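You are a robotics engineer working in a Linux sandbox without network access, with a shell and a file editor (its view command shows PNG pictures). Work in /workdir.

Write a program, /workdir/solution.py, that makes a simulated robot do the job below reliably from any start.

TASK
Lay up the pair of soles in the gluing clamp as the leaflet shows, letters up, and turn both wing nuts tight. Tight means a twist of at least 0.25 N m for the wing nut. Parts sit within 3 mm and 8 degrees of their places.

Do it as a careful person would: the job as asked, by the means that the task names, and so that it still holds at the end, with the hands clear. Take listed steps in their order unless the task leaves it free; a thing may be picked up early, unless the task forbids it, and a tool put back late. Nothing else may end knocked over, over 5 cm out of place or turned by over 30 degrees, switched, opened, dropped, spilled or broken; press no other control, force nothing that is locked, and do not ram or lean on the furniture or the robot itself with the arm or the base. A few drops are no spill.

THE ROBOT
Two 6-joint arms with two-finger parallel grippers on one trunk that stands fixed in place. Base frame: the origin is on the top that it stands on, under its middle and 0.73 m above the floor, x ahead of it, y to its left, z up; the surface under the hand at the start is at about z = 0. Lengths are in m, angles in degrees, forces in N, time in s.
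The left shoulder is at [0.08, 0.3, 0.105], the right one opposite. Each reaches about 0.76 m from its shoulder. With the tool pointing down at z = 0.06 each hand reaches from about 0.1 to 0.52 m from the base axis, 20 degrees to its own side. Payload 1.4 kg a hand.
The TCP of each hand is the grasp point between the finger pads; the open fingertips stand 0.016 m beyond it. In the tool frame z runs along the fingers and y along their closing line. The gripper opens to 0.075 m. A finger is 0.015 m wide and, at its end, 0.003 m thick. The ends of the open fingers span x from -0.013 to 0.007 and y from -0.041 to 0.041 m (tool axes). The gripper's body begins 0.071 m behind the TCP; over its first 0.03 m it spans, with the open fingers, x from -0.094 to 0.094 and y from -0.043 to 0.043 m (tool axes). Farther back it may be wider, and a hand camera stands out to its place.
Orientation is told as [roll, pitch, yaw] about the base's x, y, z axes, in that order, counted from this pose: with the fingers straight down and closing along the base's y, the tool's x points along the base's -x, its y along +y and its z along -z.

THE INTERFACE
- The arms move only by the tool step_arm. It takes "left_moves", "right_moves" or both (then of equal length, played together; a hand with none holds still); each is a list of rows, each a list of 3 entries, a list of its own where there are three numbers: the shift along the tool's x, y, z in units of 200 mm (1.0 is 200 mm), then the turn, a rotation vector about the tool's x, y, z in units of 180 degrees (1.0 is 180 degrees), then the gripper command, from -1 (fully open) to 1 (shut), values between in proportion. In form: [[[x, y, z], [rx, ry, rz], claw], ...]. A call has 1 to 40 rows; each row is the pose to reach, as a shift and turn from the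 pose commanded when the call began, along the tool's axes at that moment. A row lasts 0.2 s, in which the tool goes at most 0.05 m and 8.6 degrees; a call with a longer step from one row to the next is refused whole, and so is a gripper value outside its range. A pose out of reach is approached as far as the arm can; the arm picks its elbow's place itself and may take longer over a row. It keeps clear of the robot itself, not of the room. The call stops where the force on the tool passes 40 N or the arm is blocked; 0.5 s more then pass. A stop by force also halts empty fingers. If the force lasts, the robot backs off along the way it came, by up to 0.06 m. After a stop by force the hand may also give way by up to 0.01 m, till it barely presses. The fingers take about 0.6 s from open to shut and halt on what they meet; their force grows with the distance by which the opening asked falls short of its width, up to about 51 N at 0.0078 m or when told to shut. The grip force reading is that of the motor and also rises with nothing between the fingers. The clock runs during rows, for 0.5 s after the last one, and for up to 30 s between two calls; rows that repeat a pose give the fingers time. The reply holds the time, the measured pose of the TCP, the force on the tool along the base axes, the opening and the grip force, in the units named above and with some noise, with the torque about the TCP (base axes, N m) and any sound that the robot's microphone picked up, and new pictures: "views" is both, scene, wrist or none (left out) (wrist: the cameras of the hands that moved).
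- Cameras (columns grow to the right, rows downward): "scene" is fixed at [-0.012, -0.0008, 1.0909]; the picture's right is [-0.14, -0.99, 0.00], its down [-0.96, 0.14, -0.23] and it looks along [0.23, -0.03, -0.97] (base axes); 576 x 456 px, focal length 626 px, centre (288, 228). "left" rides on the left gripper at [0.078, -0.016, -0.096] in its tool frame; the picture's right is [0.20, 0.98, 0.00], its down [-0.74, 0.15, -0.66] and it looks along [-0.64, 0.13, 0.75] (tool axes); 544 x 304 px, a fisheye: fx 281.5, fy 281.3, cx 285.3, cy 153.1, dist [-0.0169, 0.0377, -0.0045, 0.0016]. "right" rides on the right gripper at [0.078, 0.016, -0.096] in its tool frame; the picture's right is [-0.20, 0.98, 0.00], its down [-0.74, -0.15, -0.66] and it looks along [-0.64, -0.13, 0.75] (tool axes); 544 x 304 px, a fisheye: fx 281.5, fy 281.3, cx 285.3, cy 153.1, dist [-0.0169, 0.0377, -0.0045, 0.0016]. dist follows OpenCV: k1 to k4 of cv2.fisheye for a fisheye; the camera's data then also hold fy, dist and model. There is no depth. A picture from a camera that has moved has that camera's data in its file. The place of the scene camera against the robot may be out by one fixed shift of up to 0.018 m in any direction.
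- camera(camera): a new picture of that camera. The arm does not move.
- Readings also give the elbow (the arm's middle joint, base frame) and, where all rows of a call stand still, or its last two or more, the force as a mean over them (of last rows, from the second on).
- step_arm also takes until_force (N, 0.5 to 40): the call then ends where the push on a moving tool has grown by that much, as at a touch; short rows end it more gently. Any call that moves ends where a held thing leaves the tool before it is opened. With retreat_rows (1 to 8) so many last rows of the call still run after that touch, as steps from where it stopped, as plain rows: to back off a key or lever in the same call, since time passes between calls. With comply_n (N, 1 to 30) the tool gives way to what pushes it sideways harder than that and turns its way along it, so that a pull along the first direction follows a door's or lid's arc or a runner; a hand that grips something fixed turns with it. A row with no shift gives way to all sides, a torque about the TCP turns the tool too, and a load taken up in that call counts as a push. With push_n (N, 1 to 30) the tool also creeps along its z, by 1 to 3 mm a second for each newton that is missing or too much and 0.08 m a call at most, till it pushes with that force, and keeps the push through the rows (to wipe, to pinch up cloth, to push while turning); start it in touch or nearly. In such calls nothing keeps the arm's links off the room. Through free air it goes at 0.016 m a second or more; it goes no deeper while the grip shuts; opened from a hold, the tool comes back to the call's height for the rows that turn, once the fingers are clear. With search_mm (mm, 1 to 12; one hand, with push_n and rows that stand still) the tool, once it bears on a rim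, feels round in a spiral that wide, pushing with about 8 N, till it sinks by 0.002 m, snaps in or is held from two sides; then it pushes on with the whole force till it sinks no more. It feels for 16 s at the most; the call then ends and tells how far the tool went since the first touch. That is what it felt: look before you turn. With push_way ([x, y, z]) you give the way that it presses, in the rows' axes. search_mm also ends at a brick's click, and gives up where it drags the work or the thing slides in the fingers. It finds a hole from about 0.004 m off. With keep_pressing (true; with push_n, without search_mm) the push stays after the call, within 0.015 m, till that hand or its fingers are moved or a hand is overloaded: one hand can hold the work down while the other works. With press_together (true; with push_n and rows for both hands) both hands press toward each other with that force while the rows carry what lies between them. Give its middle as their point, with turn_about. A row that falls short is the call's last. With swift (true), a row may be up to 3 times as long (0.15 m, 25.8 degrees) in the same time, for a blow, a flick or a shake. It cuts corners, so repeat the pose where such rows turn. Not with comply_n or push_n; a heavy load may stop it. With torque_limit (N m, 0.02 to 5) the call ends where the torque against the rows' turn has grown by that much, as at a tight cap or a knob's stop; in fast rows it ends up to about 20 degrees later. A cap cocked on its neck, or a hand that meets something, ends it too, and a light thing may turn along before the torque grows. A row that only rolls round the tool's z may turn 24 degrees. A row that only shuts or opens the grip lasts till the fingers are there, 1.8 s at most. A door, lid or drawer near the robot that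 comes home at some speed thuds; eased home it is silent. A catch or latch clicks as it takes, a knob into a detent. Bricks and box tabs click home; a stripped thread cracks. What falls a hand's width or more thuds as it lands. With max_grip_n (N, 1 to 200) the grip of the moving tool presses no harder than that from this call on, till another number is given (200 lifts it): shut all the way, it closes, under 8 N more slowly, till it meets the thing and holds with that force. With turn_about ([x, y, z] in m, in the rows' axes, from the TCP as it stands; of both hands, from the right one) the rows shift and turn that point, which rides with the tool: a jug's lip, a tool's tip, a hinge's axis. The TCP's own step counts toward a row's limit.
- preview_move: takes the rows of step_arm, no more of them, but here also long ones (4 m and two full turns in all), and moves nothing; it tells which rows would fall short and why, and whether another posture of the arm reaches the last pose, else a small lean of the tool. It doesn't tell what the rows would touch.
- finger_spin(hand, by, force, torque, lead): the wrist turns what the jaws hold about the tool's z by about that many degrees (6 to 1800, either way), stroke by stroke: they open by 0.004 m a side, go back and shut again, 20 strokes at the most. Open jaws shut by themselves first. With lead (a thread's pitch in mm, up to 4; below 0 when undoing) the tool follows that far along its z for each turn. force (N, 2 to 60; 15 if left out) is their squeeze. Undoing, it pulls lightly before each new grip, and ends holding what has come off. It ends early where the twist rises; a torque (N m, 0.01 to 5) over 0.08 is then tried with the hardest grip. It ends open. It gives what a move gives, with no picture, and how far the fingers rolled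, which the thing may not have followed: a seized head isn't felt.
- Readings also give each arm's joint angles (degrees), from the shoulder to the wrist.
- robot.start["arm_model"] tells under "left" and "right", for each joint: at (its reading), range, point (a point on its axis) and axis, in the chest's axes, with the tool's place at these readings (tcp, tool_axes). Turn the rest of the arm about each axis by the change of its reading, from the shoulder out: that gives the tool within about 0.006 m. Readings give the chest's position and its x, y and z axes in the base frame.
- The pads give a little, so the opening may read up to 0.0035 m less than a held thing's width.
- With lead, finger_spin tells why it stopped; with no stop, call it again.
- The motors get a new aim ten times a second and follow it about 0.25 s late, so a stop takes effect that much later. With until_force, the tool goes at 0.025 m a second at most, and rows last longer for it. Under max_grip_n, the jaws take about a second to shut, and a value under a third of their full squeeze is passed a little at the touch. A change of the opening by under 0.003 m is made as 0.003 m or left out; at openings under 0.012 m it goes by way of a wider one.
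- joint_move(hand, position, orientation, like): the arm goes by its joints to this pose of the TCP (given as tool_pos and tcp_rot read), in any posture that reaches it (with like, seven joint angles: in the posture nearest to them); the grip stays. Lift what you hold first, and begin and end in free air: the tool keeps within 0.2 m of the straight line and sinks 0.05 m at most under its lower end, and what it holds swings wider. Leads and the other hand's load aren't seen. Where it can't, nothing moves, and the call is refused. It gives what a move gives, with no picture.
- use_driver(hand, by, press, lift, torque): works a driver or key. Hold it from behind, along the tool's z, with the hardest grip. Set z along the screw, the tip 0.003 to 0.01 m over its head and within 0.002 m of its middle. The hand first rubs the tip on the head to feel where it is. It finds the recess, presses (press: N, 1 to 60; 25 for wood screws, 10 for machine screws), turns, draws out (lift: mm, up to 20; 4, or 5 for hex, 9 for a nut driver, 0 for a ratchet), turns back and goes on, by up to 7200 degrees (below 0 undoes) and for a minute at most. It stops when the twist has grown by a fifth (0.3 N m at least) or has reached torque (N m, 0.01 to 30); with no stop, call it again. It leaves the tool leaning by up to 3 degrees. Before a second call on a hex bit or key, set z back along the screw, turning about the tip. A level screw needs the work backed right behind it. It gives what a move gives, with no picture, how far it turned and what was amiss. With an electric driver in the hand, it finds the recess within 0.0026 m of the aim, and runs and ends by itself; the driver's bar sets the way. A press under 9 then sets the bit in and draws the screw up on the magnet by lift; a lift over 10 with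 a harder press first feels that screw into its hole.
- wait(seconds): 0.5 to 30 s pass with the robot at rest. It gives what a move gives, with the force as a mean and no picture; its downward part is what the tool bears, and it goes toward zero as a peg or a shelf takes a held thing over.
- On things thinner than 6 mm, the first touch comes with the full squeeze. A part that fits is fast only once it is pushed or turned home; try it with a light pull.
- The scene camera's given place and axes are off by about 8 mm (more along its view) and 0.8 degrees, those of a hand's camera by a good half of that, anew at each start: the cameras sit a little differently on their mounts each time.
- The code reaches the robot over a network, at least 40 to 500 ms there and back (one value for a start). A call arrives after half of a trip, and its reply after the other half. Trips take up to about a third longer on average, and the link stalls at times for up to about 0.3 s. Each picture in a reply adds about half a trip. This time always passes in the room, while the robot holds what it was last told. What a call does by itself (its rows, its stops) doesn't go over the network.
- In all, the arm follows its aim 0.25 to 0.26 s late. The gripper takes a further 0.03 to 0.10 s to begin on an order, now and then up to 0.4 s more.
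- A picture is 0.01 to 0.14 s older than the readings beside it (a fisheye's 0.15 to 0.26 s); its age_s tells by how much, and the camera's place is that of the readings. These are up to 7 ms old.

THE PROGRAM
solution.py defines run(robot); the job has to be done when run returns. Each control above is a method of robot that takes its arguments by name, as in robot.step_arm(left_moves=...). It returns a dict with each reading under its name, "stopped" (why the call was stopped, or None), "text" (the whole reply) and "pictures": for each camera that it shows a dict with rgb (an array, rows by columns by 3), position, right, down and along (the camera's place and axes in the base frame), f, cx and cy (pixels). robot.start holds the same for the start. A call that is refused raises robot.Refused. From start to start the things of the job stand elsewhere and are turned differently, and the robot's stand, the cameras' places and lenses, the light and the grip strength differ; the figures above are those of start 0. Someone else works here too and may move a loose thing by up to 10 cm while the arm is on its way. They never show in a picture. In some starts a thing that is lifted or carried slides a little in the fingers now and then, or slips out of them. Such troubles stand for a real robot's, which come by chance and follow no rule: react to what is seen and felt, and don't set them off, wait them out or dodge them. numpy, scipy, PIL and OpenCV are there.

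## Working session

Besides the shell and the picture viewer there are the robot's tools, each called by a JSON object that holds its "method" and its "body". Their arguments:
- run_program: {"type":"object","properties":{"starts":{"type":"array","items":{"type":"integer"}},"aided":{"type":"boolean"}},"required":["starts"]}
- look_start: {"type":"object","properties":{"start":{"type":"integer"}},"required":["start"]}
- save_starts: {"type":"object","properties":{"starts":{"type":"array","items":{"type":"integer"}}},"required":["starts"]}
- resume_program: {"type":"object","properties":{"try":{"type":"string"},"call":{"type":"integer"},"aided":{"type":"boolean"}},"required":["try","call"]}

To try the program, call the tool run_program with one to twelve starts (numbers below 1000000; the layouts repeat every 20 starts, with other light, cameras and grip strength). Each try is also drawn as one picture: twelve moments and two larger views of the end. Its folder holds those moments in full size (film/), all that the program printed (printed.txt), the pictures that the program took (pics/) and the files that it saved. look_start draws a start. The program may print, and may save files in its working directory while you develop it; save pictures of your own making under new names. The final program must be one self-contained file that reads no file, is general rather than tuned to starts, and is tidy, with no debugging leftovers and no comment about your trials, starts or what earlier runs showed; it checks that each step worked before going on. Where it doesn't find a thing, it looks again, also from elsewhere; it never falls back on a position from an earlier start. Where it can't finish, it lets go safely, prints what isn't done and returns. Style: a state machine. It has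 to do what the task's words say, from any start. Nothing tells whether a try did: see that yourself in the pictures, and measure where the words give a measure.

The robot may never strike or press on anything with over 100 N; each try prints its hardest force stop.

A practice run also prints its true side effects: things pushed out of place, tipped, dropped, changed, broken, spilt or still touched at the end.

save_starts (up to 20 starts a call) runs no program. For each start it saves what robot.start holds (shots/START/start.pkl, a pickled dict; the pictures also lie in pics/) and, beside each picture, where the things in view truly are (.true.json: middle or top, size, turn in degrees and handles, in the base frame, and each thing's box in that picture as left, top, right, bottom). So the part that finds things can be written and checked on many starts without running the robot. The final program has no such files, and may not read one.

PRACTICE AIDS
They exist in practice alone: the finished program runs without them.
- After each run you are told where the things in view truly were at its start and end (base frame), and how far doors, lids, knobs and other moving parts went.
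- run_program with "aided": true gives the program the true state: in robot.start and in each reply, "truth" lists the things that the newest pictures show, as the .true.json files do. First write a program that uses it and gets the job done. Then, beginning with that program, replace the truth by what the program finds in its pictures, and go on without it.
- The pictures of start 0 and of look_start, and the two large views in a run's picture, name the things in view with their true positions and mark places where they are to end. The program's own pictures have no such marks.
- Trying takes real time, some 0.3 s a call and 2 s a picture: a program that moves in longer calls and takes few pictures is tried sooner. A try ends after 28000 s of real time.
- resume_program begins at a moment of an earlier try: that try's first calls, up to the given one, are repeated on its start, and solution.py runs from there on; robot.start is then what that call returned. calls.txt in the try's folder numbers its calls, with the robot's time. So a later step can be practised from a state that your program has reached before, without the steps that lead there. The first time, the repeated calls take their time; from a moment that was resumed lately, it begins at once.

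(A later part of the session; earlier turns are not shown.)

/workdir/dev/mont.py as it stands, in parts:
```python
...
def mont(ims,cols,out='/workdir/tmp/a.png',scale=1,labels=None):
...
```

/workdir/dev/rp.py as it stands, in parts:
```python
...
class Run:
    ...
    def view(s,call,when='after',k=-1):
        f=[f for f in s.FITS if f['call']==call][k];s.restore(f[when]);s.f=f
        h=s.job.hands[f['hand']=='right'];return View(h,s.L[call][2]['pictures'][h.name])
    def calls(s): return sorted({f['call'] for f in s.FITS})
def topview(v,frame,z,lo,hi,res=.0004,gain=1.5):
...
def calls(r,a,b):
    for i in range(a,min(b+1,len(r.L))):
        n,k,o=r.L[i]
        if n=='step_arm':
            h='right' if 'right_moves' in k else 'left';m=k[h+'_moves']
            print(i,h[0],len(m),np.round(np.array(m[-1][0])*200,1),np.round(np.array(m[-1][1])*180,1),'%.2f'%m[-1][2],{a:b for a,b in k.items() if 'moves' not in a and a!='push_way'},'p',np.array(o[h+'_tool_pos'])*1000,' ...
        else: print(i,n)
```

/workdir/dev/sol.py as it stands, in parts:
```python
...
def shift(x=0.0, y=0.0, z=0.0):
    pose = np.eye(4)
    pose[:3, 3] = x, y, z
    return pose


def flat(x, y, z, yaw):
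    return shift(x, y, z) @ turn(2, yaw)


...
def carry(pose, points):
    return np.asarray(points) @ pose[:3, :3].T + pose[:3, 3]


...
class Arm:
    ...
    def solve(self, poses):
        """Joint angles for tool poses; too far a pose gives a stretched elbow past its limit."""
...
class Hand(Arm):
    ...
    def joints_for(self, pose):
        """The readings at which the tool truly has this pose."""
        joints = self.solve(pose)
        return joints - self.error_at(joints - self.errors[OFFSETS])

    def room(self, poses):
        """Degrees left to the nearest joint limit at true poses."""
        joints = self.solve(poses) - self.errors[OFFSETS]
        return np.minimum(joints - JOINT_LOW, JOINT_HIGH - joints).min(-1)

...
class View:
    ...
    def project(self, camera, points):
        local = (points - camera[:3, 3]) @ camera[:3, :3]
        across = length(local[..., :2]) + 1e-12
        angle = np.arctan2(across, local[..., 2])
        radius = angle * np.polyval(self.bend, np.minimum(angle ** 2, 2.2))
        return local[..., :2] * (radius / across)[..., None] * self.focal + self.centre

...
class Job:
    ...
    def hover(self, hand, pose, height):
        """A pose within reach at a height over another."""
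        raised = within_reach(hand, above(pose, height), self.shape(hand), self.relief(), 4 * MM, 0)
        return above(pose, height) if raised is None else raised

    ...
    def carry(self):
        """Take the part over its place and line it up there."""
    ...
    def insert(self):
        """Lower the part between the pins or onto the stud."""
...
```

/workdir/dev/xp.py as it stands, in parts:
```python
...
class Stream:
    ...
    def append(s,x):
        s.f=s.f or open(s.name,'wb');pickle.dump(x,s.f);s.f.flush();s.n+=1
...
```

View /workdir/tmp/a.png

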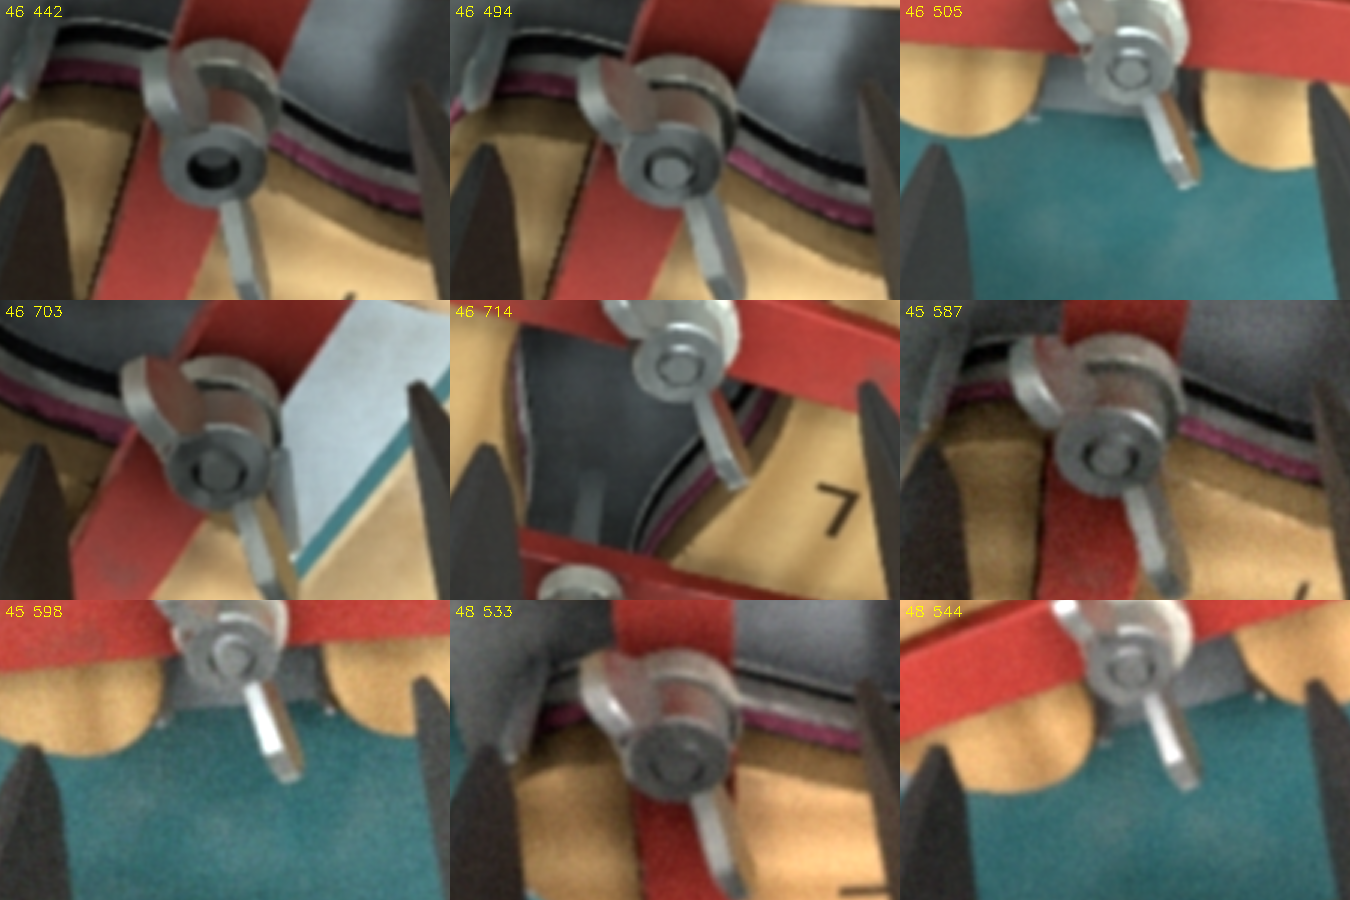

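```bash
cd /workdir && export OMP_NUM_THREADS=1 OPENBLAS_NUM_THREADS=1 && ls runs/023_start46/film | tail -5; cat > tmp/t.py <<'EOF'
import sys; sys.path.insert(0,'/workdir/dev')
from rp import *
ims=[];lab=[]
r=Run('023_start46')
cs=[c for c in r.calls() if c>=505]
for c in cs:
    v=r.view(c);P=carry(r.job.bed.pose,(.042,0,.08));q=v.project(v.camera,P[None])[0]
    if 10<q[0]<534 and 10<q[1]<250:
        ims.append(topview(v,r.job.bed.pose,.085,(.0,-.04),(.085,.04),res=.0004));lab.append(c)
print(lab)
mont(ims[:18],6,labels=lab[:18])
EOF
python3 tmp/t.py | cut -c1-400; sed -n '/^\[505\]/,/^\[642\]/p' runs/023_start46/trace.txt | grep -v "fit bed" | cut -c1-150 | tail -n 50
```

```text
07_784s.png
08_970s.png
09_1136s.png
10_1398s.png
11_1605s.png
[505, 527, 547, 567, 587, 617, 619, 630, 632, 640, 655, 671, 687, 703, 714]
[598]  fit nut q0.75 n20 d0.2mm 0.6deg (334.7 -205.7 33.5 | yaw 0.1 tilt 89.8)
[600]  fit nut q0.90 n21 d0.1mm 0.9deg (332.8 -205.0 29.8 | yaw 0.2 tilt 89.7)
[605] set_down -> plan
[605] leg right relay grasp (0.0 9.4 22.6 | yaw -90.0 tilt 55.0) to (307.4 -190.3 12.1 | yaw 150.8 tilt 15.0)
[607]  fit nut q0.89 n75 d2.2mm 6.6deg (329.8 -204.1 18.0 | yaw 7.2 tilt 89.6)
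[609]  fit nut q0.81 n68 d0.8mm 3.4deg (329.4 -203.7 17.7 | yaw 7.9 tilt 90.7)
[612] ## The fingers did not close well on the nut
[614] grip width 58.6 inhand False
[619]    cand nut q0.79 (333.8 -196.7 9.8 | yaw 10.3 tilt 0.0)
[619]    cand nut q0.97 (334.1 -196.8 9.8 | yaw 10.4 tilt 0.0)
[619] search -> plan
[619] leg right final grasp (-0.0 0.0 18.5 | yaw 0.0 tilt 0.0) to (192.7 -63.0 83.4 | yaw 130.7 tilt 0.3)
[621]  fit nut q0.90 n61 d0.5mm 0.3deg (333.6 -196.5 9.8 | yaw 10.2 tilt 0.1)
[623]  fit nut q0.91 n55 d0.1mm 0.1deg (333.5 -196.6 9.8 | yaw 10.2 tilt 0.2)
[628]  fit nut q0.83 n54 d0.4mm 1.0deg (333.9 -197.0 29.1 | yaw 10.3 tilt 0.9)
[628] grip width 15.8 inhand (0.7 -0.2 17.8 | yaw -0.0 tilt 0.8)
[630]  fit nut q0.15 n60 d0.0mm 0.0deg seat(-0.2 0.8 16.5 | yaw 39.6 tilt 0.3)
[630]  fit nut q0.20 n54 d0.0mm 0.0deg seat(-0.2 0.8 16.5 | yaw 39.6 tilt 0.3)
[632]  fit nut q0.14 n59 d0.0mm 0.0deg seat(-0.4 0.9 12.5 | yaw 40.2 tilt 0.1)
[632]  fit nut q0.20 n51 d0.0mm 0.0deg seat(-0.4 0.9 12.5 | yaw 40.2 tilt 0.1)
[640]  fit nut q0.16 n49 d0.0mm 0.0deg seat(-1.5 -1.4 -0.0 | yaw 39.6 tilt 0.4)
[640]  fit nut q0.23 n53 d0.0mm 0.0deg seat(-1.5 -1.4 -0.0 | yaw 39.6 tilt 0.4)
[640] insert -> run_down
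[641] ## stroke 0 turned -178.94 z -1.60 w 15.50 T [-0.12 -0.02  0.05] F [ 0.9 -1.3  3.4] None
[646] ## stroke 1 turned -180.32 z -2.51 w 15.50 T [-0.59  0.18  0.06] F [3.  2.1 7.5] None
[651] ## stroke 2 turned -180.12 z -2.83 w 15.20 T [-0.53  0.31  0.09] F [4.8 4.2 1.6] None
[657] ## stroke 3 turned -179.23 z -3.09 w 15.20 T [-0.38  0.05  0.07] F [2.6 3.5 0. ] None
[662] ## stroke 4 turned -180.23 z -2.83 w 15.20 T [-0.02 -0.02 -0.08] F [-2.7 -1.5  0.3] None
[667] ## stroke 5 turned -180.12 z -2.92 w 15.20 T [-0.52  0.16  0.03] F [3.  4.9 1.3] None
[673] ## stroke 6 turned -179.98 z -4.59 w 15.20 T [-0.54  0.26  0.06] F [ 3.3  4.4 -0.1] None
[678] ## stroke 7 turned -179.82 z -4.36 w 15.20 T [-0.42  0.32  0.09] F [ 3.1  4.4 -1. ] None
[683] ## stroke 8 turned -179.62 z -4.65 w 15.20 T [-0.45  0.08  0.07] F [1.5 4.  0.7] None
[689] ## stroke 9 turned -179.72 z -5.86 w 15.20 T [-0.28  0.02  0.04] F [ 2.7  2.3 -0.4] None
[694] ## stroke 10 turned -179.72 z -6.30 w 15.20 T [-0.56  0.15  0.07] F [ 2.5  4.7 -0.2] None
[699] ## stroke 11 turned -179.03 z -6.67 w 15.20 T [-0.23  0.    0.08] F [2.2 2.2 1.1] None
[705] STOP stopped in row 12 (right hand): the torque grew by the amount asked; the commanded pose is now the measured one
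[705] ## stroke 12 turned -80.80 z -7.32 w 15.20 T [ 0.09 -0.08 -0.09] F [-0.4  1.7  1.1] stopped in row 12 (right hand): the torque grew by the amoun
[706] ##  more -82.60 [-0.09 -0.05  0.23] [-0.2  0.7  1.3] 0.02
[707] ##  more -85.40 [-0.46 -0.07  0.24] [0.2 4.6 2.1] 0.02
[708] ##  more -88.51 [-0.48 -0.04  0.21] [-0.1  5.4  2.3] 0.02
[709] ##  more -91.81 [-0.3  -0.18  0.29] [0.3 5.4 1.8] 0.02
[710] ##  more -95.11 [ 0.08 -0.32  0.27] [-1.5  1.8  0.7] 0.02
[711] ##  more -98.41 [-0.02 -0.18  0.28] [-1.6  0.8  0.6] 0.02
[714] run_down -> choose
[714] t=1597 wall 3194
[714] choose -> retighten
[714] retighten -> finish
[716] ## The soles are laid up and both wing nuts are tight
[716] finish -> None
[716] wall 3200s clock 1605.2 cpu 113
```

View /workdir/tmp/a.png

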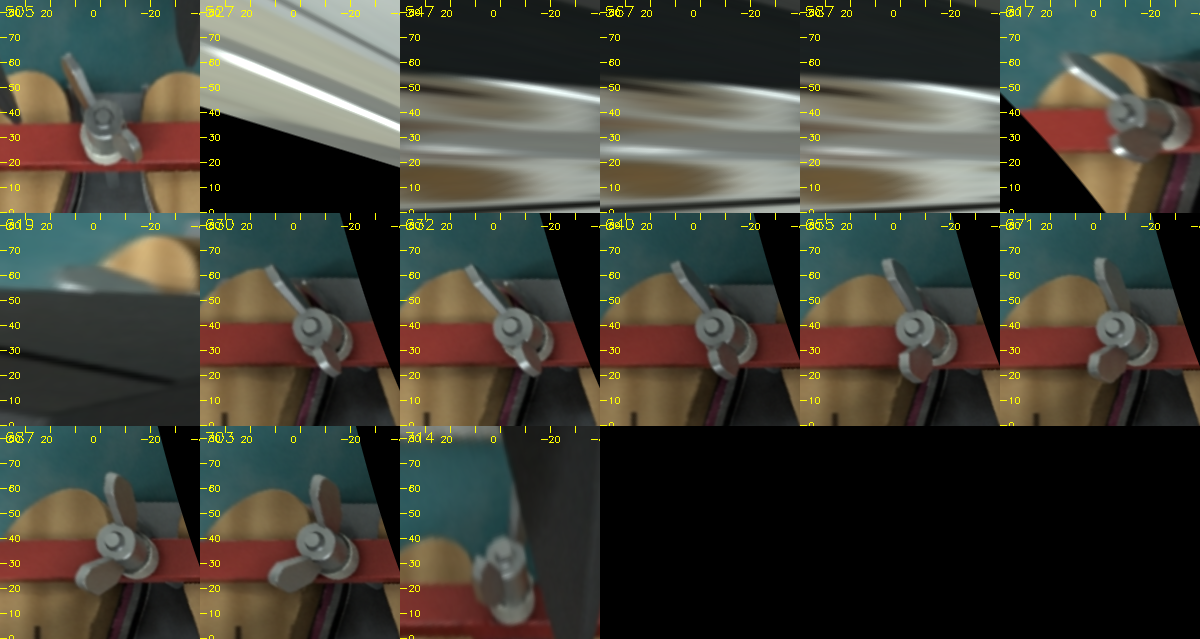

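```bash
cd /workdir && export OMP_NUM_THREADS=1 OPENBLAS_NUM_THREADS=1 && cat > tmp/t.py <<'EOF'
import sys; sys.path.insert(0,'/workdir/dev')
from rp import *
r=Run('023_start47');calls(r,324,331)
for i in (326,327,329): print(r.L[i][2]['left_joint angles'],r.L[i][2]['left_tcp_rot'])
v=r.view(328);h=v.hand;print(h.errors[:9],fmt(h.pose@DOWN))
place=np.array([.470,-.0093,.009]);bearing=np.arctan2(*(place-h.base)[1::-1])/RAD
for back,yaw in ((0.02,0),(0.04,60)):
    pose=flat(*place[:2],SKY+TIP,bearing+yaw)@shift(x=-back)@DOWN
    p=r.job.hover(h,pose,0);print(fmt(p@DOWN),h.room(p),h.solve(p),h.joints_for(p))
r=Run('023_start42');calls(r,305,312)
EOF
python3 tmp/t.py | cut -c1-250
```

```text
324 l 5 [13.6  0.8 41.3] [ 1.6  1.4 -1.1] 0.20 {} p [478.3  -8.3  48.4] F [2.5, -1.8, 0.8] T [0.01, 0.01, 0.01] w 0.0302 0.0 
325 camera
326 l 7 [-31.9   0.6 -78.4] [-6.2 -4.6  2.4] 0.20 {} p [477.6  -7.5 131.5] F [-1.3, 0.1, -1.4] T [-0.03, 0.04, 0.0] w 0.0302 0.1 
327 l 11 [  4.9 -16.8  -4. ] [-13.8   7.2 -50.9] -1.00 {} p [459.9  -1.1 130. ] F [4.9, -3.5, 2.5] T [0.02, 0.04, -0.02] w 0.0749 0.2 
328 camera
329 l 12 [ -0.5 -34.6  -1.4] [ -3.3   5.2 -60.2] -1.00 {} p [439.9 -29.7 134.7] F [-3.8, 2.9, -1.5] T [-0.01, -0.03, -0.01] w 0.0749 0.1 
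330 camera
331 l 39 [ -50.1  509.2 -139.2] [-12.5   7.   22.6] -0.12 {} p [312.2 239.8 382.4] F [0.7, -0.1, 2.0] T [-0.02, 0.0, -0.01] w 0.0419 0.0 
[34.5, 46.6, 0.0, 38.7, 72.6, 72.2, -52.9] [8.5, -26.9, -92.9]
[36.2, 47.3, 0.0, 36.7, 74.0, 87.7, -0.2] [-2.2, -22.0, -36.4]
[36.0, 48.9, 0.0, 33.6, 80.9, 88.0, 59.5] [-15.4, -6.7, 24.1]
[ 0.688 -0.529  0.242  1.221  1.94  -0.212  0.047  0.088  0.11 ] (453.6 3.2 123.6 | yaw -37.2 tilt 19.7)
(454.0 2.7 126.0 | yaw -37.0 tilt 20.0) 13.61475140786942 [37.031 47.543 36.851 75.606 90.    -0.   ] [36.314 47.396 36.015 74.32  88.002  0.089]
(433.2 -24.9 126.0 | yaw 23.7 tilt 14.0) 6.6933655733785855 [36.646 49.32  34.153 82.527 90.    59.615] [35.929 49.172 33.33  81.255 88.002 59.704]
305 l 4 [ 1.8 -1.   9.9] [0.2 0.1 0.2] 0.20 {} p [478.9  -4.2  34.5] F [2.6, -2.6, -0.1] T [0.04, -0.03, 0.03] w 0.03 0.0 
306 l 3 [0.9 0.1 4.4] [-0.1 -0.   0.1] 0.20 {} p [479.6  -4.8  30.6] F [9.2, -5.7, 2.0] T [0.0, 0.01, 0.01] w 0.03 0.0 
307 l 2 [0. 0. 0.] [0. 0. 0.] 1.00 {'max_grip_n': 200} p [479.7  -5.   30.2] F [-4.8, 3.9, -0.5] T [-0.12, -0.04, -0.03] w 0.0196 52.2 
308 l 29 [ -82.2   45.5 -136.6] [-20.4 -14.8   7.4] 1.00 {} p [521.5 -33.8 181.4] F [3.5, -1.4, -2.5] T [0.04, 0.02, 0.01] w 0.0196 52.4 
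309 camera
310 l 40 [ 121.3 -151.2   30.6] [-27.6 -20.1  10. ] 1.00 {} p [423.6  35.8  67.6] F [-17.0, -3.8, 23.9] T [3.32, 2.14, 2.48] w 0.0196 51.7 
311 l 9 [ 16.8 -31.3 -16.6] [-5.5 -4.   2. ] 1.00 {} p [407.1  38.4  78.6] F [-4.3, -1.1, 3.7] T [0.75, 0.25, 0.39] w 0.0196 52.2 stopped in row 8 (left hand): the force on the tool passed its limit at 47 N (the readings are from after the stop); the
312 l 2 [0. 0. 0.] [0. 0. 0.] 0.25 {'max_grip_n': 200} p [408.5  38.6  79.5] F [-1.0, 0.9, 2.1] T [0.36, 0.03, -0.12] w 0.0276 0.0 
```

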